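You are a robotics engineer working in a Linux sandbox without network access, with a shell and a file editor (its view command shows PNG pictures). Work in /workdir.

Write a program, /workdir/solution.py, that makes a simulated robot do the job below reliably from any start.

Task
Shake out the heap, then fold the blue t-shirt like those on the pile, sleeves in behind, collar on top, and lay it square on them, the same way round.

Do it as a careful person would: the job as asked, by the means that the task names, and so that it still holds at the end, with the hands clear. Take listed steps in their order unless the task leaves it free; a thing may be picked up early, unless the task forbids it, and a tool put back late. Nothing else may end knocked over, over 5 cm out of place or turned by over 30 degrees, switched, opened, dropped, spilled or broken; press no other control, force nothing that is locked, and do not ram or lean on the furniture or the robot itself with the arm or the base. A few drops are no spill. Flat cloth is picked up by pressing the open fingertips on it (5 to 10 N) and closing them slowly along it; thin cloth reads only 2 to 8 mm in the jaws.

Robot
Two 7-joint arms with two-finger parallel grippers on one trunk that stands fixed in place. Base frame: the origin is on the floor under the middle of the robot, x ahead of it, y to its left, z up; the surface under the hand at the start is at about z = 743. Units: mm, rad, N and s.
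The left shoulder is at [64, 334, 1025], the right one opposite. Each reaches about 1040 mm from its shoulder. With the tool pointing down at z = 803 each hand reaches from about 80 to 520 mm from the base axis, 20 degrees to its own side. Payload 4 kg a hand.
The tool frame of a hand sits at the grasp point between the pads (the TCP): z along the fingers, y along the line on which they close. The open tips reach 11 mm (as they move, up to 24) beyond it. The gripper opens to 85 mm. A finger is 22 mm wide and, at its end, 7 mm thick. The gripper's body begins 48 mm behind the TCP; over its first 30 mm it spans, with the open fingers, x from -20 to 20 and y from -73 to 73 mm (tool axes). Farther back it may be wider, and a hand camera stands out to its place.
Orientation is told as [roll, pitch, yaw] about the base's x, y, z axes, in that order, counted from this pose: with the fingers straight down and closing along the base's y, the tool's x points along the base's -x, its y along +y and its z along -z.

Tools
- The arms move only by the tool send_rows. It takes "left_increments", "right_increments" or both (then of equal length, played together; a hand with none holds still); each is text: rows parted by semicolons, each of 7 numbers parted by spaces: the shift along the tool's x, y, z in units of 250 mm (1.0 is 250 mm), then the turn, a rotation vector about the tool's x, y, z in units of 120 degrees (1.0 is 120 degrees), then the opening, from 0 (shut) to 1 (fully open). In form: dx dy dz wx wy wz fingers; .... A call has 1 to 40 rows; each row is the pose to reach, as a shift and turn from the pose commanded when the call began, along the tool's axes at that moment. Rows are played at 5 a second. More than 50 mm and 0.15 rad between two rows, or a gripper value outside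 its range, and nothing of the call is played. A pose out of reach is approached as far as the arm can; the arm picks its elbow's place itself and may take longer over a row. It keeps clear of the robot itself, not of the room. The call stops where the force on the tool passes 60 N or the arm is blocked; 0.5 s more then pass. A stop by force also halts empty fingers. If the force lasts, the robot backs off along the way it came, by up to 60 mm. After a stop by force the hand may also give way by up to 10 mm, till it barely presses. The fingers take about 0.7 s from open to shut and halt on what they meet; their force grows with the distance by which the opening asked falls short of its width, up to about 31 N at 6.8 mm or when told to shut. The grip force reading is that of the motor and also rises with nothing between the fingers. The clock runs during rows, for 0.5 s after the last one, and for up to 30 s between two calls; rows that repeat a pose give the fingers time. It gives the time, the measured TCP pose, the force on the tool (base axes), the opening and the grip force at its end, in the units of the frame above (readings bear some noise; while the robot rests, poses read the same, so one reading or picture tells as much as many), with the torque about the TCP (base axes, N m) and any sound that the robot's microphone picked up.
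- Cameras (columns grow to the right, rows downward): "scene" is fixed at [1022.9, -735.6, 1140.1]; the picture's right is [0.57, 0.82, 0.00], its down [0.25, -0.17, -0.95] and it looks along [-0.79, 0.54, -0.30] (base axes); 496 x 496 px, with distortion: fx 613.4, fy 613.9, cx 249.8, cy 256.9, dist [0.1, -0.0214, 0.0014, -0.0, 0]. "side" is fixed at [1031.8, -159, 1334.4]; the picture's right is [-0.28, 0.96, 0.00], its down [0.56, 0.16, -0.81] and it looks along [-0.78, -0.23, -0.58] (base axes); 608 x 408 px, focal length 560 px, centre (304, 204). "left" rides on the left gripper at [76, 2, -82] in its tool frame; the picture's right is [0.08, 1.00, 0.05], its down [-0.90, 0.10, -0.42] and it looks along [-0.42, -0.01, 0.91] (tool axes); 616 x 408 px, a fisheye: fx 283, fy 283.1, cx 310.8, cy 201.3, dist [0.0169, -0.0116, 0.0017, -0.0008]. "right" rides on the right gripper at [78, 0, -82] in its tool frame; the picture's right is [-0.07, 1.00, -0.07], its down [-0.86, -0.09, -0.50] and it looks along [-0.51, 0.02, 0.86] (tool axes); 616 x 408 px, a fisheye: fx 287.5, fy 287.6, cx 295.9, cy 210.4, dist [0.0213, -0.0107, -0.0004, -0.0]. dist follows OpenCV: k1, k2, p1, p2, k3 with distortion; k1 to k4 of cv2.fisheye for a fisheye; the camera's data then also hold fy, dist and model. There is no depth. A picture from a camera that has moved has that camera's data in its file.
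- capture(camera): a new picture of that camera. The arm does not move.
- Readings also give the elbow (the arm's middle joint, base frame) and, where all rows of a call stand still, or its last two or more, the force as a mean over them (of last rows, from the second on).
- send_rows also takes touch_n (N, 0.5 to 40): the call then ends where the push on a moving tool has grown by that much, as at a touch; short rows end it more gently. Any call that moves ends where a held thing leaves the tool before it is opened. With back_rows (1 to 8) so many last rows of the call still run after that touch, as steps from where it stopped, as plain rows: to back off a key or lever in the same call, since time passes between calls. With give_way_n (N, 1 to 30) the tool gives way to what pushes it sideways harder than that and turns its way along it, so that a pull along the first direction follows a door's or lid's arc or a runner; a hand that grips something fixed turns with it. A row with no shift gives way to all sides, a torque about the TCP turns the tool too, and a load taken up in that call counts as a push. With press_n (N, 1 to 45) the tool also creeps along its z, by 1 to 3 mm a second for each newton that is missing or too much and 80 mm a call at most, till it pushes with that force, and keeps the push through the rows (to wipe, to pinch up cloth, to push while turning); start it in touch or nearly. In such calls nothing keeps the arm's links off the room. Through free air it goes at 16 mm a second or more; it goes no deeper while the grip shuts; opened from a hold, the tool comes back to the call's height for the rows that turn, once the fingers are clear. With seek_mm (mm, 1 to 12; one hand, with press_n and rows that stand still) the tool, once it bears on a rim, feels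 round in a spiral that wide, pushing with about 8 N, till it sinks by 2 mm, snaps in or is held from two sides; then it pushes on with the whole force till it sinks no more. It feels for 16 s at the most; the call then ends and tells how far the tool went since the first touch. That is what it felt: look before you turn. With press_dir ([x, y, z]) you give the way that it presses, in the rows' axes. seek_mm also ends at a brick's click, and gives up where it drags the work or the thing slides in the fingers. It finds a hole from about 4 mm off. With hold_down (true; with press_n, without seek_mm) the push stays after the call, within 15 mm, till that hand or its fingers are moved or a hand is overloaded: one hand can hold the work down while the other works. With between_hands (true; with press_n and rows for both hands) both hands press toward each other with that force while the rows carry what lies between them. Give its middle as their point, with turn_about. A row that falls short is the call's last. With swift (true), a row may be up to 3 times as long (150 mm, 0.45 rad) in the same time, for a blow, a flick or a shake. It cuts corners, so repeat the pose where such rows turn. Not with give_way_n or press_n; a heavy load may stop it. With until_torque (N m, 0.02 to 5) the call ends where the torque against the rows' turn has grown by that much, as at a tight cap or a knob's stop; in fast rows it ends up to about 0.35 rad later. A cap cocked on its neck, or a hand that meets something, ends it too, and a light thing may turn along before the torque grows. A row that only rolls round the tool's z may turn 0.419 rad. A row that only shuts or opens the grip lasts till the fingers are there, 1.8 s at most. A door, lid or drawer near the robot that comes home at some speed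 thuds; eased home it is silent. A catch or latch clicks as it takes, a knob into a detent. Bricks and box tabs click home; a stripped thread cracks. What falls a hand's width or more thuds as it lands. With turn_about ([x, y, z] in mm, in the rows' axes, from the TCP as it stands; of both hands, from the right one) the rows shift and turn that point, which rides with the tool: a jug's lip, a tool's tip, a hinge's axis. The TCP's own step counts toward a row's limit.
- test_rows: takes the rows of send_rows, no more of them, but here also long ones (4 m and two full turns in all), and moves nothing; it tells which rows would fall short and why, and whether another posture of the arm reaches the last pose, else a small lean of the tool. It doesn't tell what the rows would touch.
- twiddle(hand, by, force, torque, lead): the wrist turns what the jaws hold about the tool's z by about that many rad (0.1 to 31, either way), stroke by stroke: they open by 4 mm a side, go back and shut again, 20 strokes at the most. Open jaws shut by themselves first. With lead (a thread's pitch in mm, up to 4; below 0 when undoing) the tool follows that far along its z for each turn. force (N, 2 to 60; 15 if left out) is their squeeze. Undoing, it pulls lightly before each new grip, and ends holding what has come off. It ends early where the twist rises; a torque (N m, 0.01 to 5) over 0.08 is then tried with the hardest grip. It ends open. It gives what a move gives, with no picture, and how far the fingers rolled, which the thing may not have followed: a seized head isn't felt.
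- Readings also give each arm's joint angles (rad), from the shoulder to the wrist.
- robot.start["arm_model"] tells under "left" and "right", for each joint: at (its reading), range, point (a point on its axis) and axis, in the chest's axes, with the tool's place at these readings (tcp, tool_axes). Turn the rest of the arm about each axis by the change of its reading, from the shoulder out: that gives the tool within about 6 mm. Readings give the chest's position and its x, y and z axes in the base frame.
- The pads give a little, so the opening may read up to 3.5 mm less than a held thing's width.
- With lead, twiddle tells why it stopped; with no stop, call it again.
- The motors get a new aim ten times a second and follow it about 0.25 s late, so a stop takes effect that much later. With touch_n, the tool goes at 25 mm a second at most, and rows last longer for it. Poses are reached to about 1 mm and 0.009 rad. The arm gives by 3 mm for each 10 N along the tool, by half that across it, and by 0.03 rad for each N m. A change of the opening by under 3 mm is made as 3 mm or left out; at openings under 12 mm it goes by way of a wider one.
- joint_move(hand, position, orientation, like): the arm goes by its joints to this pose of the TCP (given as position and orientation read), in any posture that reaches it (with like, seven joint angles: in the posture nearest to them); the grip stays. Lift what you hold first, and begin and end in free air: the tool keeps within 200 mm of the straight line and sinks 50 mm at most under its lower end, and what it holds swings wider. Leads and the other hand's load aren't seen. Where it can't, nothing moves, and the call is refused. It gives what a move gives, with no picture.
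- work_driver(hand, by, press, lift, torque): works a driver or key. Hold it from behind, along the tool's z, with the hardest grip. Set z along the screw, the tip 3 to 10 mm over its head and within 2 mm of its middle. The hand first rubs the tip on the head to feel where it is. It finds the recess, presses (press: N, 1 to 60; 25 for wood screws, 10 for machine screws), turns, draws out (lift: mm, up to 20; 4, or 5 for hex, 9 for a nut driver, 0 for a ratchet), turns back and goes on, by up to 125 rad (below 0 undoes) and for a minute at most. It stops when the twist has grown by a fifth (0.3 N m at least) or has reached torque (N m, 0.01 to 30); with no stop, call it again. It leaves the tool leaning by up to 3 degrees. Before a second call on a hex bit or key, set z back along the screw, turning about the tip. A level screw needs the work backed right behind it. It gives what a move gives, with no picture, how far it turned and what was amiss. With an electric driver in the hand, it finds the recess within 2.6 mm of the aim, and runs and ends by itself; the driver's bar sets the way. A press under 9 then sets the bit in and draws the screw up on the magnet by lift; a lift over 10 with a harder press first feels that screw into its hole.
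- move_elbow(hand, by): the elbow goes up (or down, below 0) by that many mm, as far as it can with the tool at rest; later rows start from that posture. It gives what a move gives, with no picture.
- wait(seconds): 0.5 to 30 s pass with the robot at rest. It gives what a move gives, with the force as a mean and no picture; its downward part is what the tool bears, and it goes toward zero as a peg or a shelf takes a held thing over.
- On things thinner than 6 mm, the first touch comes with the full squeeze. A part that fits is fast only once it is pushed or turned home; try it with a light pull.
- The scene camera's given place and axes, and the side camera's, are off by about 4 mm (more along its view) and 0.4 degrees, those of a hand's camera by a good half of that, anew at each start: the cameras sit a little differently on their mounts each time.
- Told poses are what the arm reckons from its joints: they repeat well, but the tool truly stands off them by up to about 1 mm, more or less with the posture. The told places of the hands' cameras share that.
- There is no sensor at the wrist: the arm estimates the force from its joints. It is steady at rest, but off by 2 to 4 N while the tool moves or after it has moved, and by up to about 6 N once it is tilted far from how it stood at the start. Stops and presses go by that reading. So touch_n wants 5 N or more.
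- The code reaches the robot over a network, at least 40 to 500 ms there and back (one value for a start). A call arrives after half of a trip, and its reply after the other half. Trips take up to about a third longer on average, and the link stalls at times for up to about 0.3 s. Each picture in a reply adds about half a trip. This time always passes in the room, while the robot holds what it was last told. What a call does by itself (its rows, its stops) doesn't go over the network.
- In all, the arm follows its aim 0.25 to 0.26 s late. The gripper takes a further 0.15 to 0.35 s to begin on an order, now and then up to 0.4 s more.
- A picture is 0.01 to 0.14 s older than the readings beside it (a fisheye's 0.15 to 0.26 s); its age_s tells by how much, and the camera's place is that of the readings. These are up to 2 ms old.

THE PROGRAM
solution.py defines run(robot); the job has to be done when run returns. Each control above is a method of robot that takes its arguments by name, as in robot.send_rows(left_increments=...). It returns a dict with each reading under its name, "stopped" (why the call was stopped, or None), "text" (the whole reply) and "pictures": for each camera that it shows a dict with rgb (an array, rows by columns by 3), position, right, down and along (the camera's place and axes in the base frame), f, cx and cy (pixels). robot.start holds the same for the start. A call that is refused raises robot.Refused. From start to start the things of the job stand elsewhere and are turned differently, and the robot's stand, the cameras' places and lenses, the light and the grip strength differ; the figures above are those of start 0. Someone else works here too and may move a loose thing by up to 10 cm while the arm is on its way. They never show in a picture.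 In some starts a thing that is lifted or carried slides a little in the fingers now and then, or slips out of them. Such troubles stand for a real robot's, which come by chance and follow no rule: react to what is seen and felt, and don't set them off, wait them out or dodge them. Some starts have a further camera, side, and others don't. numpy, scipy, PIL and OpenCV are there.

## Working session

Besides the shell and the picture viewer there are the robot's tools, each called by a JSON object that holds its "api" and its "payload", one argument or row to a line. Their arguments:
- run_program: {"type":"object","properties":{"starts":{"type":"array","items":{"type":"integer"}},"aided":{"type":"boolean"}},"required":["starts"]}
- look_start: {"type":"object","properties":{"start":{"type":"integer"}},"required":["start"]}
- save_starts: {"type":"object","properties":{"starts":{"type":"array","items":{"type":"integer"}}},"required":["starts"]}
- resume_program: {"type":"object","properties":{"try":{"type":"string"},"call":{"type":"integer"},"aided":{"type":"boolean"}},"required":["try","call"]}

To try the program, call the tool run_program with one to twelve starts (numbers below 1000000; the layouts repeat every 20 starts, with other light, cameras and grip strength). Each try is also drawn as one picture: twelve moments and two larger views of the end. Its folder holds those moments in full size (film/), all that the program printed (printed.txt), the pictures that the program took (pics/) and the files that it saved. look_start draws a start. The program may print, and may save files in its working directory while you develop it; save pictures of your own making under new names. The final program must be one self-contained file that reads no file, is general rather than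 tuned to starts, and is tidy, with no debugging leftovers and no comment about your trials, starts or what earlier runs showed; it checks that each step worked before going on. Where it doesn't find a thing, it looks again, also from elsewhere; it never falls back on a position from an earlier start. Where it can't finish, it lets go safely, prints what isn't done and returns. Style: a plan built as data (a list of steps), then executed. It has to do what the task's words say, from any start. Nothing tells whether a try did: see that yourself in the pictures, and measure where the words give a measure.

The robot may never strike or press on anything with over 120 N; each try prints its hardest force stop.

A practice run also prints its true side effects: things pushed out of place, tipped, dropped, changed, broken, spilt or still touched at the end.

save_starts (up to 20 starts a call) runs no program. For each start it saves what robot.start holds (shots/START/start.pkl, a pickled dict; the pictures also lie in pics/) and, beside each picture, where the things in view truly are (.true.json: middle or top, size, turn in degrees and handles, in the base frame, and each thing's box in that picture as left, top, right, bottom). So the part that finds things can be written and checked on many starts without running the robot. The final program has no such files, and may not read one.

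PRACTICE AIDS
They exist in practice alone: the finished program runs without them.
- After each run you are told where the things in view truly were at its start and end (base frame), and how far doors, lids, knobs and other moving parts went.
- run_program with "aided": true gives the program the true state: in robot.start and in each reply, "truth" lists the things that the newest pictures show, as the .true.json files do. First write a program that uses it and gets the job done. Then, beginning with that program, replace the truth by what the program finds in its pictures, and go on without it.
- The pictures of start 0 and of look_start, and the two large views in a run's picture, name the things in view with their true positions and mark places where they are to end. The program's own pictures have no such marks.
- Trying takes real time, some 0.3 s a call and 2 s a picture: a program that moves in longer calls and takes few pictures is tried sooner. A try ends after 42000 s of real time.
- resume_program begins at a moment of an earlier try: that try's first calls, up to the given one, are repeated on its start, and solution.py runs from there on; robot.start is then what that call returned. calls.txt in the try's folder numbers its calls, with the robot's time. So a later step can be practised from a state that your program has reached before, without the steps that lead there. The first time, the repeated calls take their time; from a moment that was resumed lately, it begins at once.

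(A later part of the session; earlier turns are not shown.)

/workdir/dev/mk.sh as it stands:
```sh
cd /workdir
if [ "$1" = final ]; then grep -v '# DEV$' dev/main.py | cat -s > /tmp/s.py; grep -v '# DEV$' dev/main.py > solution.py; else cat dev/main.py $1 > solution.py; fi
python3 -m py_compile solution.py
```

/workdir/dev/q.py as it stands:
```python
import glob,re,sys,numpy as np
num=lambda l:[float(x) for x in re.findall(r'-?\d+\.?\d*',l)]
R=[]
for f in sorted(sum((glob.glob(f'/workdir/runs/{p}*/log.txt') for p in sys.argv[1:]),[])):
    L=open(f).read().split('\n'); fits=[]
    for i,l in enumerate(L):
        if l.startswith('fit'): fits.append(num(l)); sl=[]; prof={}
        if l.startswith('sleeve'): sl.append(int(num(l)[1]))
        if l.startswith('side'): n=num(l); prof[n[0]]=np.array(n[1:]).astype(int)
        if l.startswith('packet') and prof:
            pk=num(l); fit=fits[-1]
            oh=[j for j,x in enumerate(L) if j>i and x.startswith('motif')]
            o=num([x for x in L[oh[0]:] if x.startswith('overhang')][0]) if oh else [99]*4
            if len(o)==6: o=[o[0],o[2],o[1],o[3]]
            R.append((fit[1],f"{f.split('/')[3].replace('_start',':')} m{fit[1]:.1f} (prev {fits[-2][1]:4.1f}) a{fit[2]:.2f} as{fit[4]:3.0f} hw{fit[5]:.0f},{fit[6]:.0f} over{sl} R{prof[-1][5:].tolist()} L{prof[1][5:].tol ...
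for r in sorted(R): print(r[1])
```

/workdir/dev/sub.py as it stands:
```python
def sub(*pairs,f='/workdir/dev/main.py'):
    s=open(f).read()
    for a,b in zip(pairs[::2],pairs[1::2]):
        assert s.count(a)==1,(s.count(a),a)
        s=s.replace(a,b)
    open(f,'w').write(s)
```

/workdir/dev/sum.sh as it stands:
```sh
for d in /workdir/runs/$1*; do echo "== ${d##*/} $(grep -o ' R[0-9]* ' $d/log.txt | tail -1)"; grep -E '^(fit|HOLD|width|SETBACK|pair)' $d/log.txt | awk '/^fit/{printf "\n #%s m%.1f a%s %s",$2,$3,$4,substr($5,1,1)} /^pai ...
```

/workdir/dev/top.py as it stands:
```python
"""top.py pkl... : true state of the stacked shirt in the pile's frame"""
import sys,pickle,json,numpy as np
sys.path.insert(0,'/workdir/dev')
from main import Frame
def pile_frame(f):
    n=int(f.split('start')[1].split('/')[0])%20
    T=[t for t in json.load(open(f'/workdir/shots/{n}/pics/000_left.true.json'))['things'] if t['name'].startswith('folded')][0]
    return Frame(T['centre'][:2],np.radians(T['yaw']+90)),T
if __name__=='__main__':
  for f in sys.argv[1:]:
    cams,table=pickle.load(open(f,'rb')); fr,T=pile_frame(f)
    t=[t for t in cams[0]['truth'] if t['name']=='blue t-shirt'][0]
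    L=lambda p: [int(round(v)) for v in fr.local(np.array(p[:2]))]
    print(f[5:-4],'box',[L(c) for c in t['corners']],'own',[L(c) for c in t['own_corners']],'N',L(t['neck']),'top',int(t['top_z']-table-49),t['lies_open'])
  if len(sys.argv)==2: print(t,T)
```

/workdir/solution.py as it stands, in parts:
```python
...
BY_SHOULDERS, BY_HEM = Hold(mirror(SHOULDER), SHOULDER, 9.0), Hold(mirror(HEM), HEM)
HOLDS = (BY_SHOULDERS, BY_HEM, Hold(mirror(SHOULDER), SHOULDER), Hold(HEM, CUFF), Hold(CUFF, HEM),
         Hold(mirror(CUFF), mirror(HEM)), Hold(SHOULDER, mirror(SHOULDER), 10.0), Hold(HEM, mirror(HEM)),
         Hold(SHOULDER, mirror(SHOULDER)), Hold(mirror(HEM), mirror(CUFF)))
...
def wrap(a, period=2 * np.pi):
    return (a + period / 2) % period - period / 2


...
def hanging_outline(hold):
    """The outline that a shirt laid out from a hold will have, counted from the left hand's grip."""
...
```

{"api": "run_program", "payload": {
  "starts": [240,241,242,243,244,246,249,251,253,254,256,258],
  "aided": true
}}

```text
start 240: the program ran to its end; ended at 403 s after 222 calls; force stops 0; side effects: none; picture: runs/045_start240/film.png
truly, at the start (base frame, mm): blue t-shirt middle [583.0, -373.0, 770.0], its own corners (two of the hem, then the upper outer ends) [[632.0, -416.0, 744.0], [644.0, -325.0, 744.0], [629.0, -288.0, 744.0], [587.0, -466.0, 744.0]], the middle of its top edge [503.0, -310.0, 744.0], 20% lying open; folded blue t-shirt middle [521.0, -49.0, 782.0], turned -111.0 degrees; folded blue t-shirt middle [527.0, -47.0, 761.0], turned -113.0 degrees; pile board middle [525.0, -48.0, 747.0], turned -112.0 degrees
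truly, at the end (base frame, mm): blue t-shirt middle [514.0, -43.0, 806.0], its own corners (two of the hem, then the upper outer ends) [[629.0, -14.0, 802.0], [590.0, -107.0, 800.0], [565.0, -36.0, 798.0], [535.0, -12.0, 798.0]], the middle of its top edge [620.0, -76.0, 794.0], 28% lying open; folded blue t-shirt middle [520.0, -49.0, 782.0], turned -111.0 degrees; folded blue t-shirt middle [527.0, -47.0, 761.0], turned -113.0 degrees; pile board middle [525.0, -48.0, 747.0], turned -112.0 degrees
The shirt lies folded on the pile.

start 241: the program ran to its end; ended at 505 s after 286 calls; force stops 0; side effects: none; picture: runs/045_start241/film.png
truly, at the start (base frame, mm): blue t-shirt middle [537.0, -413.0, 763.0], its own corners (two of the hem, then the upper outer ends) [[504.0, -471.0, 737.0], [596.0, -463.0, 737.0], [629.0, -439.0, 736.0], [446.0, -437.0, 736.0]], the middle of its top edge [580.0, -321.0, 737.0], 20% lying open; folded blue t-shirt middle [578.0, -69.0, 774.0], turned -60.0 degrees; folded blue t-shirt middle [583.0, -68.0, 753.0], turned -62.0 degrees; pile board middle [580.0, -65.0, 739.0], turned -61.0 degrees
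truly, at the end (base frame, mm): blue t-shirt middle [576.0, -71.0, 799.0], its own corners (two of the hem, then the upper outer ends) [[640.0, 22.0, 791.0], [693.0, -72.0, 794.0], [588.0, -46.0, 801.0], [570.0, -61.0, 807.0]], the middle of its top edge [672.0, -14.0, 786.0], 28% lying open; folded blue t-shirt middle [578.0, -69.0, 774.0], turned -60.0 degrees; folded blue t-shirt middle [583.0, -68.0, 753.0], turned -62.0 degrees; pile board middle [580.0, -65.0, 739.0], turned -61.0 degrees
The shirt lies folded on the pile.

start 242: the program ran to its end; ended at 451 s after 216 calls; force stops 0; side effects: none; picture: runs/045_start242/film.png
truly, at the start (base frame, mm): blue t-shirt middle [566.0, -388.0, 761.0], its own corners (two of the hem, then the upper outer ends) [[555.0, -453.0, 735.0], [638.0, -415.0, 735.0], [662.0, -382.0, 734.0], [489.0, -441.0, 734.0]], the middle of its top edge [577.0, -287.0, 735.0], 20% lying open; folded blue t-shirt middle [555.0, -16.0, 773.0], turned -78.0 degrees; folded blue t-shirt middle [564.0, -6.0, 751.0], turned -80.0 degrees; pile board middle [558.0, -12.0, 737.0], turned -79.0 degrees
truly, at the end (base frame, mm): blue t-shirt middle [549.0, -11.0, 799.0], its own corners (two of the hem, then the upper outer ends) [[631.0, 20.0, 791.0], [637.0, -29.0, 791.0], [584.0, 31.0, 796.0], [564.0, 39.0, 810.0]], the middle of its top edge [651.0, 30.0, 784.0], 27% lying open; folded blue t-shirt middle [555.0, -16.0, 773.0], turned -78.0 degrees; folded blue t-shirt middle [564.0, -6.0, 751.0], turned -80.0 degrees; pile board middle [558.0, -12.0, 737.0], turned -79.0 degrees
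The shirt lies folded on the pile.

start 243: the program ran to its end; ended at 515 s after 277 calls; force stops 0; side effects: none; picture: runs/045_start243/film.png
truly, at the start (base frame, mm): blue t-shirt middle [595.0, -309.0, 775.0], its own corners (two of the hem, then the upper outer ends) [[620.0, -249.0, 749.0], [530.0, -268.0, 749.0], [500.0, -295.0, 749.0], [682.0, -275.0, 749.0]], the middle of its top edge [563.0, -406.0, 749.0], 20% lying open; folded blue t-shirt middle [594.0, -33.0, 787.0], turned -54.0 degrees; folded blue t-shirt middle [599.0, -31.0, 765.0], turned -55.0 degrees; pile board middle [596.0, -28.0, 751.0], turned -54.0 degrees
truly, at the end (base frame, mm): blue t-shirt middle [588.0, -42.0, 812.0], its own corners (two of the hem, then the upper outer ends) [[645.0, 32.0, 803.0], [672.0, -20.0, 810.0], [630.0, -38.0, 809.0], [629.0, -64.0, 822.0]], the middle of its top edge [675.0, 31.0, 799.0], 27% lying open; folded blue t-shirt middle [594.0, -33.0, 787.0], turned -54.0 degrees; folded blue t-shirt middle [599.0, -31.0, 765.0], turned -55.0 degrees; pile board middle [596.0, -28.0, 751.0], turned -54.0 degrees
The shirt lies folded on the pile.

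start 244: the program ran to its end; ended at 277 s after 144 calls; force stops 0; side effects: none; picture: runs/045_start244/film.png
truly, at the start (base frame, mm): blue t-shirt middle [545.0, -377.0, 758.0], its own corners (two of the hem, then the upper outer ends) [[564.0, -315.0, 732.0], [476.0, -342.0, 732.0], [449.0, -372.0, 732.0], [628.0, -335.0, 732.0]], the middle of its top edge [522.0, -477.0, 732.0], 20% lying open; folded blue t-shirt middle [541.0, -91.0, 770.0], turned -94.0 degrees; folded blue t-shirt middle [549.0, -93.0, 749.0], turned -95.0 degrees; pile board middle [545.0, -89.0, 735.0], turned -95.0 degrees
truly, at the end (base frame, mm): blue t-shirt middle [520.0, -616.0, 750.0], its own corners (two of the hem, then the upper outer ends) [[532.0, -710.0, 756.0], [611.0, -728.0, 732.0], [406.0, -563.0, 732.0], [518.0, -462.0, 760.0]], the middle of its top edge [451.0, -511.0, 732.0], 33% lying open
Could not spread the shirt on its front: the shirt is not in the fingers.
Not done: spread the shirt on its front; fold in the first sleeve; fold in the second sleeve; fold the hem up to the collar; see that it is folded like the others; take it by its fold; lay it on the pile, collar on top; see that it lies square and flat.

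start 246: the program ran to its end; ended at 464 s after 266 calls; force stops 0; side effects: none; picture: runs/045_start246/film.png
truly, at the start (base frame, mm): blue t-shirt middle [561.0, -424.0, 765.0], its own corners (two of the hem, then the upper outer ends) [[623.0, -402.0, 739.0], [549.0, -348.0, 739.0], [509.0, -343.0, 738.0], [645.0, -465.0, 738.0]], the middle of its top edge [468.0, -464.0, 739.0], 20% lying open; folded blue t-shirt middle [556.0, -69.0, 776.0], turned -103.0 degrees; folded blue t-shirt middle [563.0, -74.0, 755.0], turned -105.0 degrees; pile board middle [561.0, -67.0, 741.0], turned -104.0 degrees
truly, at the end (base frame, mm): blue t-shirt middle [529.0, -65.0, 801.0], its own corners (two of the hem, then the upper outer ends) [[613.0, -83.0, 802.0], [607.0, -121.0, 797.0], [579.0, -46.0, 802.0], [532.0, -89.0, 799.0]], the middle of its top edge [637.0, -105.0, 788.0], 26% lying open
Could not see that it lies square and flat: the shirt sticks out over the pile.
Not done: see that it lies square and flat.

start 249: the program ran to its end; ended at 464 s after 244 calls; force stops 0; side effects: none; picture: runs/045_start249/film.png
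truly, at the start (base frame, mm): blue t-shirt middle [550.0, -344.0, 771.0], its own corners (two of the hem, then the upper outer ends) [[501.0, -300.0, 745.0], [489.0, -391.0, 745.0], [504.0, -429.0, 744.0], [546.0, -251.0, 744.0]], the middle of its top edge [630.0, -407.0, 745.0], 20% lying open; folded blue t-shirt middle [576.0, -37.0, 782.0], turned -85.0 degrees; folded blue t-shirt middle [585.0, -33.0, 761.0], turned -87.0 degrees; pile board middle [579.0, -34.0, 747.0], turned -86.0 degrees
truly, at the end (base frame, mm): blue t-shirt middle [567.0, -44.0, 806.0], its own corners (two of the hem, then the upper outer ends) [[600.0, -24.0, 805.0], [616.0, -59.0, 806.0], [620.0, -15.0, 803.0], [597.0, -28.0, 817.0]], the middle of its top edge [693.0, -41.0, 793.0], 31% lying open; folded blue t-shirt middle [576.0, -37.0, 782.0], turned -85.0 degrees
Could not see that it lies square and flat: the shirt sticks out over the pile.
Not done: see that it lies square and flat.

start 251: the program ran to its end; ended at 584 s after 266 calls; force stops 0; side effects: none; picture: runs/045_start251/film.png
truly, at the start (base frame, mm): blue t-shirt middle [538.0, -435.0, 767.0], its own corners (two of the hem, then the upper outer ends) [[473.0, -428.0, 741.0], [516.0, -509.0, 741.0], [550.0, -530.0, 740.0], [481.0, -361.0, 740.0]], the middle of its top edge [640.0, -439.0, 741.0], 20% lying open; folded blue t-shirt middle [568.0, -150.0, 778.0], turned -97.0 degrees; folded blue t-shirt middle [576.0, -153.0, 757.0], turned -99.0 degrees; pile board middle [573.0, -148.0, 743.0], turned -98.0 degrees
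truly, at the end (base frame, mm): blue t-shirt middle [554.0, -157.0, 801.0], its own corners (two of the hem, then the upper outer ends) [[677.0, -113.0, 799.0], [643.0, -215.0, 806.0], [559.0, -189.0, 804.0], [570.0, -203.0, 804.0]], the middle of its top edge [659.0, -172.0, 794.0], 26% lying open; folded blue t-shirt middle [568.0, -150.0, 778.0], turned -97.0 degrees; folded blue t-shirt middle [576.0, -153.0, 757.0], turned -99.0 degrees; pile board middle [573.0, -148.0, 743.0], turned -98.0 degrees
The shirt lies folded on the pile.

start 253: the program ran to its end; ended at 447 s after 225 calls; force stops 0; side effects: none; picture: runs/045_start253/film.png
truly, at the start (base frame, mm): blue t-shirt middle [502.0, -464.0, 770.0], its own corners (two of the hem, then the upper outer ends) [[513.0, -399.0, 744.0], [430.0, -437.0, 744.0], [406.0, -470.0, 743.0], [579.0, -411.0, 743.0]], the middle of its top edge [491.0, -565.0, 744.0], 20% lying open; folded blue t-shirt middle [505.0, -153.0, 781.0], turned -83.0 degrees; folded blue t-shirt middle [515.0, -144.0, 760.0], turned -85.0 degrees; pile board middle [509.0, -150.0, 746.0], turned -84.0 degrees
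truly, at the end (base frame, mm): blue t-shirt middle [497.0, -154.0, 805.0], its own corners (two of the hem, then the upper outer ends) [[595.0, -90.0, 798.0], [587.0, -157.0, 807.0], [501.0, -165.0, 806.0], [514.0, -163.0, 816.0]], the middle of its top edge [607.0, -146.0, 794.0], 29% lying open
Could not see that it lies square and flat: the shirt sticks out over the pile.
Not done: see that it lies square and flat.

start 254: the program ran to its end; ended at 574 s after 285 calls; force stops 0; side effects: none; picture: runs/045_start254/film.png
truly, at the start (base frame, mm): blue t-shirt middle [586.0, -378.0, 772.0], its own corners (two of the hem, then the upper outer ends) [[643.0, -345.0, 746.0], [560.0, -305.0, 746.0], [519.0, -308.0, 745.0], [676.0, -403.0, 745.0]], the middle of its top edge [502.0, -435.0, 746.0], 20% lying open; folded blue t-shirt middle [602.0, -93.0, 784.0], turned -58.0 degrees; folded blue t-shirt middle [607.0, -91.0, 762.0], turned -59.0 degrees; pile board middle [604.0, -88.0, 748.0], turned -58.0 degrees
truly, at the end (base frame, mm): blue t-shirt middle [590.0, -96.0, 808.0], its own corners (two of the hem, then the upper outer ends) [[648.0, -33.0, 820.0], [703.0, -90.0, 805.0], [622.0, -36.0, 815.0], [626.0, -106.0, 810.0]], the middle of its top edge [665.0, -21.0, 801.0], 28% lying open; folded blue t-shirt middle [602.0, -93.0, 784.0], turned -58.0 degrees; folded blue t-shirt middle [607.0, -91.0, 762.0], turned -59.0 degrees; pile board middle [604.0, -88.0, 748.0], turned -58.0 degrees
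The shirt lies folded on the pile.

start 256: the program ran to its end; ended at 602 s after 312 calls; force stops 0; side effects: none; picture: runs/045_start256/film.png
truly, at the start (base frame, mm): blue t-shirt middle [602.0, -362.0, 768.0], its own corners (two of the hem, then the upper outer ends) [[598.0, -427.0, 742.0], [677.0, -379.0, 742.0], [696.0, -344.0, 741.0], [532.0, -423.0, 741.0]], the middle of its top edge [600.0, -260.0, 742.0], 20% lying open; folded blue t-shirt middle [549.0, -31.0, 780.0], turned -116.0 degrees; folded blue t-shirt middle [554.0, -28.0, 758.0], turned -117.0 degrees; pile board middle [554.0, -30.0, 744.0], turned -116.0 degrees
truly, at the end (base frame, mm): blue t-shirt middle [539.0, -19.0, 806.0], its own corners (two of the hem, then the upper outer ends) [[656.0, -16.0, 801.0], [623.0, -68.0, 805.0], [556.0, -41.0, 801.0], [533.0, -61.0, 823.0]], the middle of its top edge [637.0, -50.0, 801.0], 25% lying open; folded blue t-shirt middle [549.0, -30.0, 780.0], turned -116.0 degrees; folded blue t-shirt middle [554.0, -28.0, 758.0], turned -117.0 degrees
Could not see that it lies square and flat: the shirt sticks out over the pile.
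Not done: see that it lies square and flat.

start 258: the program ran to its end; ended at 437 s after 249 calls; force stops 0; side effects: none; picture: runs/045_start258/film.png
truly, at the start (base frame, mm): blue t-shirt middle [573.0, -352.0, 768.0], its own corners (two of the hem, then the upper outer ends) [[617.0, -303.0, 742.0], [526.0, -290.0, 742.0], [489.0, -305.0, 741.0], [666.0, -349.0, 741.0]], the middle of its top edge [510.0, -431.0, 742.0], 20% lying open; folded blue t-shirt middle [488.0, -42.0, 779.0], turned -72.0 degrees; folded blue t-shirt middle [495.0, -33.0, 758.0], turned -73.0 degrees; pile board middle [491.0, -38.0, 744.0], turned -72.0 degrees
truly, at the end (base frame, mm): blue t-shirt middle [557.0, -427.0, 745.0], its own corners (two of the hem, then the upper outer ends) [[683.0, -182.0, 742.0], [813.0, -456.0, 742.0], [585.0, -659.0, 752.0], [411.0, -347.0, 741.0]], the middle of its top edge [393.0, -515.0, 744.0], 91% lying open; folded blue t-shirt middle [488.0, -42.0, 779.0], turned -72.0 degrees; folded blue t-shirt middle [495.0, -33.0, 758.0], turned -73.0 degrees
Could not spread the shirt on its front: time.
Not done: spread the shirt on its front; fold in the first sleeve; fold in the second sleeve; fold the hem up to the collar; see that it is folded like the others; take it by its fold; lay it on the pile, collar on top; see that it lies square and flat.
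```

```bash
cd /workdir; cp dev/main.py dev/main_045.py; python3 dev/off.py 045; python3 dev/q.py 045; python3 dev/top.py runs/045*/top*.pkl; python3 dev/pk.py 6 300 runs/045_start*; sh dev/sum.sh 045 | cut -c1-400
```

```text
045:240 W189 L210 sq0.91 g73,-73 skew -1.1 pdir -21 hands -3.0 | rel box  4.7 motif   8.0 rim  6.7 rot  3.7 v  0.4| [7.2, 6.4] [6.4, 6.4] [12.6, 14.2, 5.1, 6.3]
045:241 W180 L215 sq0.93 g68,-69 skew -1.4 pdir  31 hands -2.8 | rel box  2.2 motif   7.9 rim  5.2 rot -0.5 v  4.3| [6.7, 7.3] [6.7, 6.7] [8.6, 11.6, 3.8, 1.0]
045:242 W173 L228 sq0.91 g65,-64 skew -1.5 pdir  14 hands -2.9 | rel box  7.2 motif  15.5 rim  5.7 rot  3.0 v  3.6| [8.0, 8.3] [7.0, 6.4] [8.2, 17.9, 2.5, 3.3]
045:243 W179 L220 sq0.90 g67,-69 skew -3.3 pdir  37 hands -2.7 | rel box -2.0 motif   6.7 rim  0.9 rot -0.3 v -0.9| [8.0, 7.7] [7.7, 7.0] [2.4, 12.2, 5.9, 5.8]
045:246 W175 L221 sq0.88 g65,-68 skew -3.3 pdir -13 hands -3.2 | rel box -3.0 motif  -4.7 rim -0.9 rot -1.9 v-11.0| [8.4, 7.6] [7.6, 7.6] [1.8, 6.0, 9.9, 19.1]
045:249 W199 L230 sq0.87 g76,-76 skew -1.4 pdir   6 hands -2.8 | rel box -2.5 motif  -8.9 rim -3.4 rot -4.0 v  3.5| [8.4, 8.1] [7.6, 6.7] [8.0, 22.7, 20.3, 11.7]
045:251 W185 L213 sq0.93 g71,-70 skew  0.2 pdir  -7 hands -3.2 | rel box -2.2 motif  -1.9 rim -3.0 rot -1.7 v -3.9| [8.0, 8.8] [7.6, 7.2] [0.5, 5.4, 12.9, 6.7]
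045:253 W199 L214 sq0.92 g78,-78 skew -0.2 pdir   8 hands -2.9 | rel box  1.0 motif   2.7 rim  2.7 rot -2.4 v  4.8| [7.7, 8.0] [6.8, 7.7] [13.3, 10.6, 13.6, -0.3]
045:254 W183 L217 sq0.90 g70,-69 skew  0.1 pdir  34 hands -2.8 | rel box  6.1 motif  15.0 rim  7.0 rot  3.5 v -2.6| [7.9, 7.6] [7.3, 7.3] [10.0, 7.2, 1.6, 8.2]
045:256 W177 L204 sq0.90 g67,-54 skew -0.3 pdir -24 hands -2.9 | rel box 13.7 motif  14.4 rim  9.2 rot  0.6 v -5.8| [7.1, 7.1] [6.7, 6.7] [14.2, 4.6, 1.7, 4.7]
045:251 m3.3 (prev  3.3) a0.99 as  3 hw152,155 over[155, 110] R[94, 94, 97, 99, 97] L[88, 87, 88, 89, 89] W185 L213 sq0.93 oh 0,13
045:246 m3.4 (prev  3.6) a0.96 as -3 hw152,150 over[141, 154] R[83, 87, 88, 86, 81] L[84, 87, 89, 92, 90] W175 L221 sq0.88 oh 2,10
045:243 m3.5 (prev  2.7) a0.98 as  3 hw151,157 over[156, 115] R[89, 89, 90, 90, 87] L[85, 87, 88, 89, 88] W179 L220 sq0.90 oh 2,6
045:256 m3.8 (prev  3.8) a0.95 as 11 hw151,149 over[129, 114] R[82, 84, 86, 87, 86] L[76, 83, 88, 90, 85] W177 L204 sq0.90 oh 14,2
045:254 m3.9 (prev  4.4) a0.96 as -1 hw154,151 over[144, 147] R[82, 83, 82, 83, 79] L[94, 95, 97, 97, 97] W183 L217 sq0.90 oh 10,2
045:253 m4.1 (prev  5.0) a0.96 as  2 hw156,152 over[136, 127] R[91, 92, 95, 95, 96] L[103, 101, 101, 100, 94] W199 L214 sq0.92 oh 13,14
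045:242 m4.1 (prev  5.0) a0.98 as  5 hw154,151 over[114, 148] R[86, 86, 86, 88, 86] L[79, 82, 83, 84, 80] W173 L228 sq0.91 oh 8,2
045:240 m4.1 (prev  9.1) a0.95 as  0 hw155,152 over[100, 148] R[92, 94, 95, 97, 94] L[84, 86, 88, 90, 89] W189 L210 sq0.91 oh 13,5
045:241 m4.3 (prev  4.5) a0.96 as  2 hw155,151 over[109, 137] R[82, 80, 79, 81, 79] L[88, 93, 99, 102, 99] W180 L215 sq0.93 oh 9,4
045:249 m4.8 (prev  5.5) a0.94 as -4 hw149,149 over[124, 143] R[104, 104, 105, 103, 105] L[84, 86, 87, 87, 86] W199 L230 sq0.87 oh 8,20
045_start240/top15 box [[-87, -96], [-87, 103], [95, 88], [87, -105]] own [[71, 88], [-29, 85], [28, 36], [40, 0]] N [10, 102] top 34 0.28
045_start241/top17 box [[86, -101], [-84, -102], [-92, 90], [99, 87]] own [[48, 99], [-60, 98], [15, 20], [11, -3]] N [1, 109] top 38 0.28
045_start242/top14 box [[80, -113], [-72, -99], [-69, 109], [97, 99]] own [[19, 82], [-30, 78], [40, 38], [52, 20]] N [25, 103] top 43 0.27
045_start243/top17 box [[77, -108], [-88, -107], [-94, 91], [81, 102]] own [[23, 79], [-35, 71], [-25, 26], [-46, 10]] N [4, 103] top 38 0.27
045_start246/top16 box [[-74, -124], [-95, 82], [61, 91], [85, -114]] own [[-2, 59], [-40, 62], [27, 17], [-26, -19]] N [-18, 87] top 36 0.26
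045_start249/top16 box [[90, -104], [-95, -102], [-102, 117], [82, 98]] own [[11, 25], [-25, 38], [18, 46], [7, 22]] N [-14, 116] top 37 0.31
045_start251/top16 box [[-93, -115], [-96, 78], [82, 98], [85, -104]] own [[50, 104], [-55, 82], [-40, -4], [-52, 8]] N [-11, 93] top 39 0.26
045_start253/top14 box [[97, -98], [-94, -101], [-100, 81], [90, 106]] own [[52, 97], [-14, 81], [-11, -5], [-11, 8]] N [-5, 102] top 34 0.29
045_start254/top17 box [[77, -119], [-90, -94], [-78, 104], [100, 86]] own [[27, 71], [-51, 87], [38, 47], [-24, 13]] N [28, 92] top 37 0.28
045_start256/top18 box [[-80, -99], [-61, 102], [99, 76], [77, -116]] own [[59, 90], [-2, 83], [-7, 11], [-35, -1]] N [21, 88] top 39 0.25
== 045_start240  R3714 
 #3 m21.6 a0.28 F >/0 f25 w368 #4 m20.7 a0.47 F >/1 f86 w283 #5 m8.1 a0.81 T >0/2 f32 w251 #6 m9.1 a0.85 F >0/3 f22 w251 #8 m4.1 a0.95 F
== 045_start241  R4370 
 #3 m25.9 a0.25 F >trail/ f0 #4 m23.6 a0.35 T >/0 f42 w457 #5 m22.0 a0.49 T >/1 f42 w432 #6 m11.3 a0.74 F >3/2 f27 w378 #7 m11.1 a0.82 T >1/3 f-24 w293 #8 m5.4 a0.91 T >0/4 f27 w251 #9 m4.5 a0.95 F >0/5 f29 w251 #10 m4.3 a0.96 F
== 045_start242  R3450 
 #3 m21.8 a0.38 T >/0 f35 w486 #4 m18.8 a0.62 T >/1 f78 w273 #5 m6.9 a0.87 T >0/2 f31 w251 #6 m5.0 a0.95 F >0/3 f24 w251 #7 m4.1 a0.98 F
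== 045_start243  R4419 
 #3 m23.4 a0.32 F >/0 f35 w377 #4 m21.3 a0.49 F >/1 f-91 w291 #5 m4.3 a0.94 F >6/2 f29 w251 #6 m5.2 a0.94 T >3/3 f-75 w309 #7 m6.3 a0.93 T >1/4 f-43 w265 #8 m4.8 a0.93 T >0/5 f25 w251 #9 m2.7 a0.99 F >0/6 f27 w251 #10 m3.5 a0.98 F
== 045_start244  R3067 
 #3 m23.0 a0.30 F >/0 f19 w423 #4 m23.6 a0.37 F >/1 f49 w343 #5 m16.6 a0.69 F >/2 f-80 w305 #6 m16.2 a0.70 F >7/3 f28 !fingers
== 045_start246  R4322 
 #3 m22.1 a0.28 F >/0 f22 w347 #4 m21.5 a0.41 F >/1 f85 w279 #5 m10.5 a0.79 T >1/2 f30 w266 #6 m9.3 a0.81 T >1/3 f30 w277 #7 m8.6 a0.84 T >0/4 f22 w251 #8 m3.6 a0.95 F >0/5 f28 w251 #9 m3.4 a0.96 F !pile
== 045_start249  R3709 
 #3 m24.2 a0.33 T >/0 f32 w500 #4 m21.1 a0.56 T >/1 f80 w265 #5 m9.6 a0.78 T >2/2 f46 w252 #6 m10.4 a0.82 F >0/3 f24 w251 #8 m5.5 a0.93 F >0/4 f31 w251 #9 m4.8 a0.94 F !pile
== 045_start251  R4540 
 #3 m22.0 a0.32 T >/0 f44 w437 #4 m18.7 a0.59 T >/1 f77 w335 #5 m13.9 a0.79 F >3/2 f79 w359 #6 m8.1 a0.93 T >1/3 f-68 w289 #7 m5.1 a0.91 T >0/4 f28 w251 #8 m3.3 a0.98 F >0/5 f31 w251 #9 m3.3 a0.99 F
== 045_start253  R3857 
 #3 m23.2 a0.34 F >/0 f14 w394 #4 m20.3 a0.57 T >/1 f102 w254 #5 m5.0 a0.90 F >4/2 f-60 w303 #6 m5.0 a0.92 F >0/3 f-60 w251 #7 m4.1 a0.96 F !pile
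== 045_start254  R4864 
 #3 m22.1 a0.33 F >trail/ f0 #4 m23.4 a0.30 F >/0 f25 w430 #5 m20.8 a0.45 F >/1 f60 w327 #6 m18.2 a0.63 F >/2 f-79 w328 #7 m18.4 a0.69 F >/3 f54 w319 #8 m7.2 a0.91 T >4/4 f80 w314 #9 m4.4 a0.92 F >0/5 f-73 w251 #10 m3.9 a0.96 F
== 045_start256  R5042 
 #3 m23.0 a0.31 T >/0 f47 w423 #4 m18.6 a0.56 T >/1 f66 w331 #5 m17.7 a0.64 F >/2 f105 w290 #6 m23.4 a0.61 T >/3 f38 w369 #7 m22.3 a0.60 T >/4 f0 w313 #8 m15.3 a0.68 F >1/5 f55 w279 #9 m6.8 a0.87 T >0/6 f28 w251 #10 m3.8 a0.94 F >0/7 f31 w251 #11 m3.8 a0.95 F !pile
== 045_start258  R4420 
 #3 m23.7 a0.27 F >/0 f32 w347 #4 m23.5 a0.30 F >/1 f55 w312 #5 m19.6 a0.53 F >/2 f106 w412 #6 m22.8 a0.50 T >/3 f31 w212 #7 m13.6 a0.68 F >3/4 f120 w226 #8 m20.1 a0.64 T >trail/ f120 #9 m27.0 a0.40 T >/0 f38 w492 #10 m11.0 a0.75 F >1/1 f31 w304 #11 m4.7 a0.92 T >0/2 f25 w251 !time
```

View /workdir/dev/o.png

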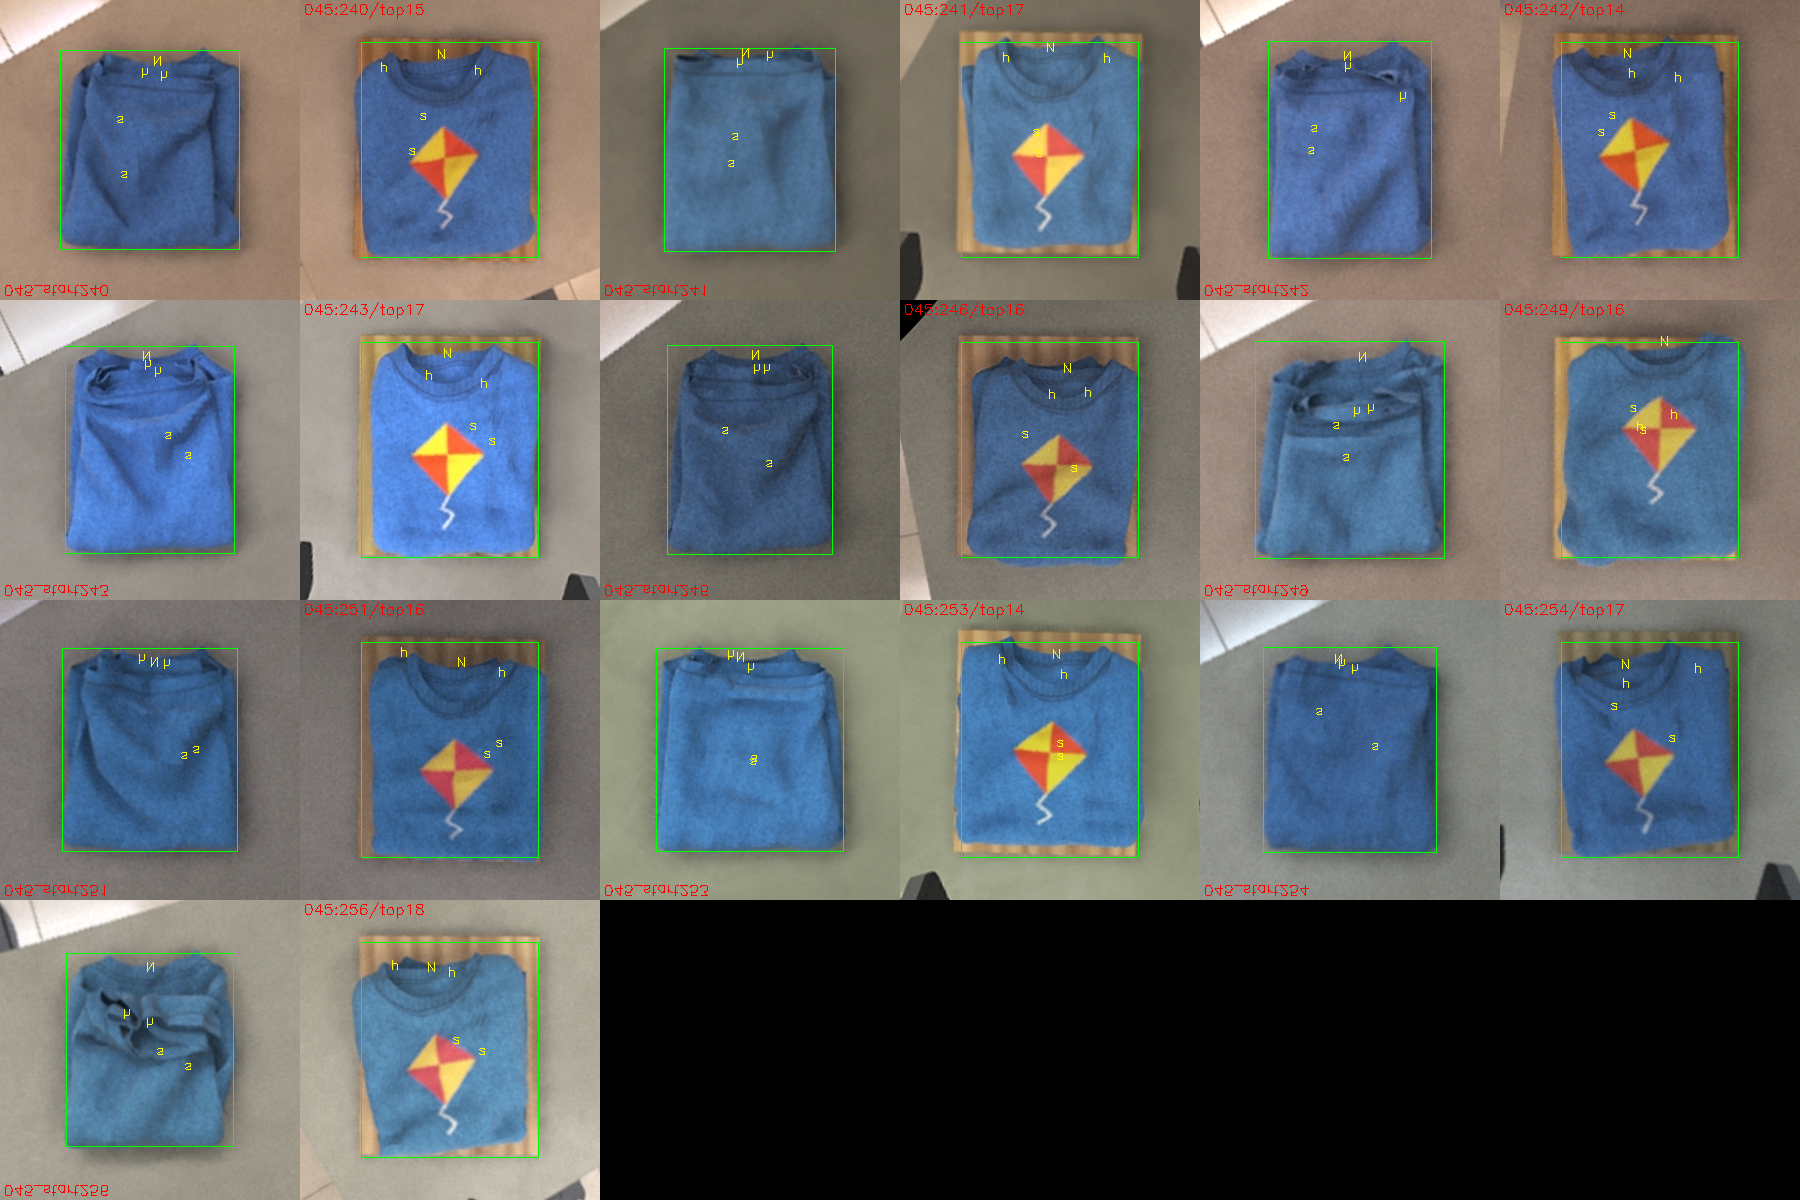

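```bash
cd /workdir && for d in runs/045*; do echo $d $(grep '^pile' $d/log.txt | tail -2 | head -1) '|' $(grep '^motif' $d/log.txt); done; tail -25 runs/045_start244/log.txt | cut -c1-250; grep -c THIN runs/045*/log.txt; grep -h -E 'cannot|unreach|untwist|SLIP' runs/045*/log.txt | cut -c1-200
```

```text
runs/045_start240 pile [518.4 -46.5] -20.56 177.00 214.35 787.46 [ 1.9 -20.3] | motif [ 5. -8.2] [1.7 0.4] 3.73 8.90
runs/045_start241 pile [581. -68.8] 30.96 178.36 216.66 774.01 [ 2.2 -20.7] | motif [ 5.1 -11. ] [-0.6 4.3] -0.47 4.10
runs/045_start242 pile [554.1 -12.2] 13.51 177.28 216.19 777.33 [ 3.2 -20.2] | motif [12.6 -2.2] [4.3 3.6] 2.95 3.89
runs/045_start243 pile [593.5 -34.2] 36.67 177.60 214.73 788.89 [ 1.9 -20.1] | motif [ 4. -7.] [-4.7 -0.9] -0.32 3.10
runs/045_start244 pile [540.1 -92.2] -3.37 176.87 213.98 767.16 [ 1.8 -20.6] |
runs/045_start246 pile [555.5 -66.6] -12.80 176.71 213.73 777.35 [ 1. -20.3] | motif [ -7.9 -17.9] [ -6.2 -11. ] -1.94 13.12
runs/045_start249 pile [572.9 -34.6] 6.34 175.57 213.99 786.86 [ 2.4 -20.5] | motif [-11.7 21.4] [-5.3 3.5] -3.99 13.46
runs/045_start251 pile [ 564.2 -150.5] -7.13 178.38 216.21 784.64 [ 2. -20.2] | motif [ -5.1 -19.7] [-5.4 -3.9] -1.70 8.43
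runs/045_start253 pile [ 508.7 -151.2] 8.13 179.37 218.10 782.65 [ 3.3 -20.9] | motif [-0.2 -9.7] [-1.9 4.8] -2.42 9.62
runs/045_start254 pile [604.8 -90.8] 33.69 178.73 216.88 781.67 [ 2.4 -20.6] | motif [ 12.2 -15.1] [ 3.3 -2.6] 3.46 9.43
runs/045_start256 pile [549.2 -31.5] -24.33 177.08 215.56 774.82 [ 2.8 -20.7] | motif [ 11.5 -18.6] [10.8 -5.8] 0.60 12.81
runs/045_start258 pile [489.1 -37.2] 18.67 177.16 215.28 775.16 [ 2. -20.3] |
no pair [ 482.3 -740. ] [ 350.8 -494.2] the hands would be in each other's way
no pair [ 774.6 -525.3] [ 600.9 -393.7] the hands would be in each other's way
no pair [ 350.8 -494.2] [ 443.8 -406. ] the hands would be in each other's way
no pair [ 443.8 -406. ] [ 350.8 -494.2] the hands would be in each other's way
no pair [ 598.1 -653.1] [ 482.3 -740. ] the hands would be in each other's way
pair [ 350.8 -494.2] [ 482.3 -740. ] 28.14 (0.60 -0.79) (0.00 -1.69)
HOLD 7 3
room [ 355.  -473.3] 887.24 14.64
  244 R2430 l[351, -494, 796] e1 F1.2 w49.0 J0.5,0.8,-0.6 r[482, -740, 799] e1 F0.1 w50.3 J0.2,1.0,-0.8 
  elbows 0.26 0.20 None
  248 R2442 l[351, -494, 761] e1 F1.7 w49.0 J0.3,0.8,-0.7 r[482, -740, 764] e1 F1.2 w50.3 J0.2,0.9,-0.8 
  251 R2502 l[351, -494, 726] e5 F6.3 w5.1 J0.3,0.7,-0.7 r[482, -740, 729] e5 F7.9 w8.5 J0.2,0.9,-0.8 
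  255 R2614 l[566, -358, 1191] e2 F1.5 w4.8 J0.0,1.0,-0.2 r[699, -603, 1191] e1 F-0.6 w8.2 J0.2,1.5,-1.2 
  256 R2640 r[709, -620, 1191] e1 F-0.9 w8.2 J0.2,1.5,-1.2 
pull 298.73 0.98 [0.5, -0.6, 1.4] 3.00
  257 R2670 r[714, -630, 1191] e2 F-1.1 w8.2 J0.2,1.4,-1.2 stopped in row 1 (left hand): the held thing left the tool; the commanded pose is now the 
SETBACK the shirt is not in the fingers
  260 R2722 l[566, -298, 1291] e2 F1.4 w44.9 J-0.0,1.0,-0.1 
  264 R2804 l[462, 295, 1031] e3 F0.7 w85.3 J0.2,1.3,0.1 
room [ 435.  -378.3] 804.50 29.05
  265 R2825 r[715, -632, 1190] e0 F-0.9 w8.2 J0.2,1.4,-1.2 
  268 R2898 r[464, -431, 1351] e1 F-1.3 w7.5 J0.0,1.1,0.0 
  270 R2939 r[464, -431, 1321] e1 F-1.3 w7.5 J0.0,1.0,0.0 
  275 R3038 r[646, -764, 761] e1 F1.4 w7.5 J0.4,1.2,0.1 
  277 R3067 r[646, -764, 861] e1 F0.6 w45.6 J0.4,1.4,0.1 
runs/045_start240/log.txt:0
runs/045_start241/log.txt:0
runs/045_start242/log.txt:0
runs/045_start243/log.txt:0
runs/045_start244/log.txt:0
runs/045_start246/log.txt:0
runs/045_start249/log.txt:0
runs/045_start251/log.txt:0
runs/045_start253/log.txt:0
runs/045_start254/log.txt:0
runs/045_start256/log.txt:0
runs/045_start258/log.txt:0
cannot left hand would fall short: row 1 (row 1: the arm would meet the other arm; short by 51.0 mm and 0.052 rad; another posture of the arm reaches the last pose)
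no pair [ 526.6 -805. ] [ 737.  -708.9] the cloth cannot be reached
untwist left (0, 0, 100) [0.058, 0.243, -0.044, 1.573, 0.017, 1.323, 0.0] None
no pair [ 571.  -215.3] [ 389.9 -409.3] the cloth cannot be reached
no pair [ 817.9 -537.1] [ 521.4 -638.8] the cloth cannot be reached
no pair [ 812.6 -535.9] [ 640.9 -709.1] the cloth cannot be reached
untwist left (0, 0, 100) [0.049, 0.237, -0.044, 1.545, 0.003, 1.356, 0.016] None
no pair [ 650.4 -507.1] [ 647.9 -816.9] the cloth cannot be reached
cannot left hand would fall short: row 1 (row 1: the arm would meet the other arm; short by 17.0 mm and 0.017 rad; another posture of the arm reaches the last pose)
cannot left hand would fall short: row 1 (row 1: the arm would meet the other arm; short by 26.0 mm and 0.035 rad; another posture of the arm reaches the last pose)
cannot left hand would fall short: row 1 (row 1: the arm would meet the other arm; short by 61.0 mm and 0.07 rad; another posture of the arm reaches the last pose)
untwist right (0, 0, 100) [-0.065, 0.192, 0.342, 1.599, -0.094, 1.012, 0.098] None
untwist right (0, 0, 100) [0.087, -0.016, 0.684, 1.826, 0.007, 0.977, 0.014] None
cannot left hand would fall short: row 1 (row 1: the arm would meet the other arm; short by 42.0 mm and 0.035 rad; another posture of the arm reaches the last pose)
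no pair [ 734.8 -728.6] [ 529.7 -860.2] the cloth cannot be reached
cannot left hand would fall short: row 1 (row 1: the arm would meet the other arm; short by 37.0 mm and 0.052 rad; another posture of the arm reaches the last pose)
no pair [ 687.7 -507.1] [ 686.9 -820.6] the cloth cannot be reached
no pair [ 645.1 -507.1] [ 686.9 -820.6] the cloth cannot be reached
no pair [ 645.1 -507.1] [ 735.7 -802.4] the cloth cannot be reached
no pair [ 687.7 -507.1] [ 735.7 -802.4] the cloth cannot be reached
no pair [ 580.2 -554.3] [ 735.7 -802.4] the cloth cannot be reached
cannot left hand would fall short: row 1 (row 1: the arm would meet the other arm; short by 21.0 mm and 0.035 rad; another posture of the arm reaches the last pose)
untwist left (0, 0, 100) [0.049, 0.241, -0.047, 1.545, 0.005, 1.358, 0.003] None
cannot left hand would fall short: row 1 (row 1: the arm would meet the other arm; short by 109.0 mm and 0.07 rad; another posture of the arm reaches the last pose)
no pair [ 709.9 -454. ] [ 369.8 -415.2] the cloth cannot be reached
cannot left hand would fall short: row 1 (row 1: the arm would meet the other arm; short by 59.0 mm and 0.035 rad; another posture of the arm reaches the last pose)
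no pair [ 753.5 -401.6] [ 369.8 -415.2] the cloth cannot be reached
```

```bash
cd /workdir/dev && cat > /tmp/e.py <<'E'
from sub import sub
sub("hanging_outline(HOLDS[1])","hanging_outline(BY_HEM)")
sub("""        if abs(aside) > 14 + leeway or not -leeway < ahead < 40 or abs(wrap(seen.box.direction - box.direction, np.pi / 2)) > 0.1:
""","""        turned = wrap(seen.box.direction - box.direction, np.pi / 2)
        if abs(aside) > 11 + leeway or not -leeway < ahead < 40 or abs(turned) > 0.1:
""")
sub("defaults=[3600]","defaults=[3400]","(), 1, 2400)","(), 1, 2600)")
E
PYTHONPATH=. python3 /tmp/e.py; cd ..; sh dev/mk.sh final; awk 'length>120{print FILENAME":"FNR": "$0}' solution.py; python3 -m pyflakes solution.py 2>&1 | head; wc -l solution.py; grep -n -i -E 'dev|note\(|pickle|time\.|truth' solution.py
```

```text
solution.py:192:         self.pose[hand] = Pose(np.array(self.reading[hand + '_position']), lean, old.turn + wrap(turn - old.turn), old.gap)
solution.py:416:         return colour / np.median(colour[seen & WORK_AREA], axis=0), seen * -rays[..., 2] / np.linalg.norm(rays, axis=-1)
solution.py:523:             return self.edge_point(fit.collar.place(0, point[1] - NECK[1]) + unit(fit.matrix[0]) * point[0], up) - up * 9, up, 38.0
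solution.py:589:         self.table_edge = self.pile = self.rim = self.seat = self.shirt = self.body = self.packet = self.fold_middle = None
solution.py:603:                    'right': arms.reach('right', at(spot, self.table + 330), lean=heading(bearing) * 0.35, gap=OPEN)}, rest=1)
solution.py:657:         """How far the pile reaches to its sides and to its ends, seen from straight above them, and its largest bulge."""
solution.py:686:         hull = np.vstack([pose.p - back * z + np.outer(np.cos(ring) * deep, x) + np.outer(np.sin(ring) * (wide + share * pose.gap), y)
solution.py:689:         return not np.any((away < 20) & (hull[:, 2] < self.seat + 5) | (away < BOARD_RIM + 2) & (hull[:, 2] < self.table + 12))
solution.py:697:             for turn in {centre + wrap(angle(closing) + np.pi / 2 + off - centre, np.pi) for centre in (bearing, middle)}:
solution.py:744:             return {'right': arms.reach('right', at(spot, self.table + height), lean=heading(arms.bearing('right', spot)) * tilt)}
solution.py:764:         arms.move(pair.at(uncrossed.place(-pair.width / 2, 0), self.table + 170, uncrossed.direction), station(240, 460), rest=2)
solution.py:825:             arms.move(*({'left': arms.reach('left', at(track.place(-20, v), self.table + height))} for v, height in ((330, 480), (60, 30))))
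solution.py:837:         hem, waist, sleeve = np.minimum(*(shirt.half_widths(self.body, side, (30, 200, SLEEVE_GRIP)) for side in (1, -1)))
solution.py:848:             uses = len(list(takewhile(lambda used: used == hold, holds[::-1]))) if hold == BY_SHOULDERS else holds.count(hold)
solution.py:888:             way.append({'right': arms.reach('right', at(spot, z), held.turn + swing * t, held.lean + outward * 0.5 * t)})
solution.py:900:         self.fold_over(spot, spot + body.ahead * 8 - outward * max(2 * over + 0.8 * height - 75, 1.3 * over + 12), outward, height)
solution.py:909:         self.fold_over(spot - outward * (inset + 13), body.place(side * (max(line - over - 19, -2) + inset), hem + 27), outward)
solution.py:954:         bare = (ndimage.distance_transform_edt(~cloth & (steep > 0.7)) * CELL > 100) & (self.table_edge.local(MAP)[1] > 80)
solution.py:958:         self.table = self.feel(spots[np.argmin(distance(spots, SEARCH_SPOTS[1]))], NOMINAL_TABLE + 30, NOMINAL_TABLE - 40)
solution.py:1034:         neck = Frame(np.mean([shirt.edge_point(body.place(upper + u, 405), body.ahead) for u in (-25, 25)], axis=0), angle(-body.ahead))
solution.py:1080:                     for back, height in ((25, 70), (130, 175), (140, 275))), station(226, 230), station(226, 167), step=33, rest=1)
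python3.13: No module named pyflakes
1149 solution.py
```

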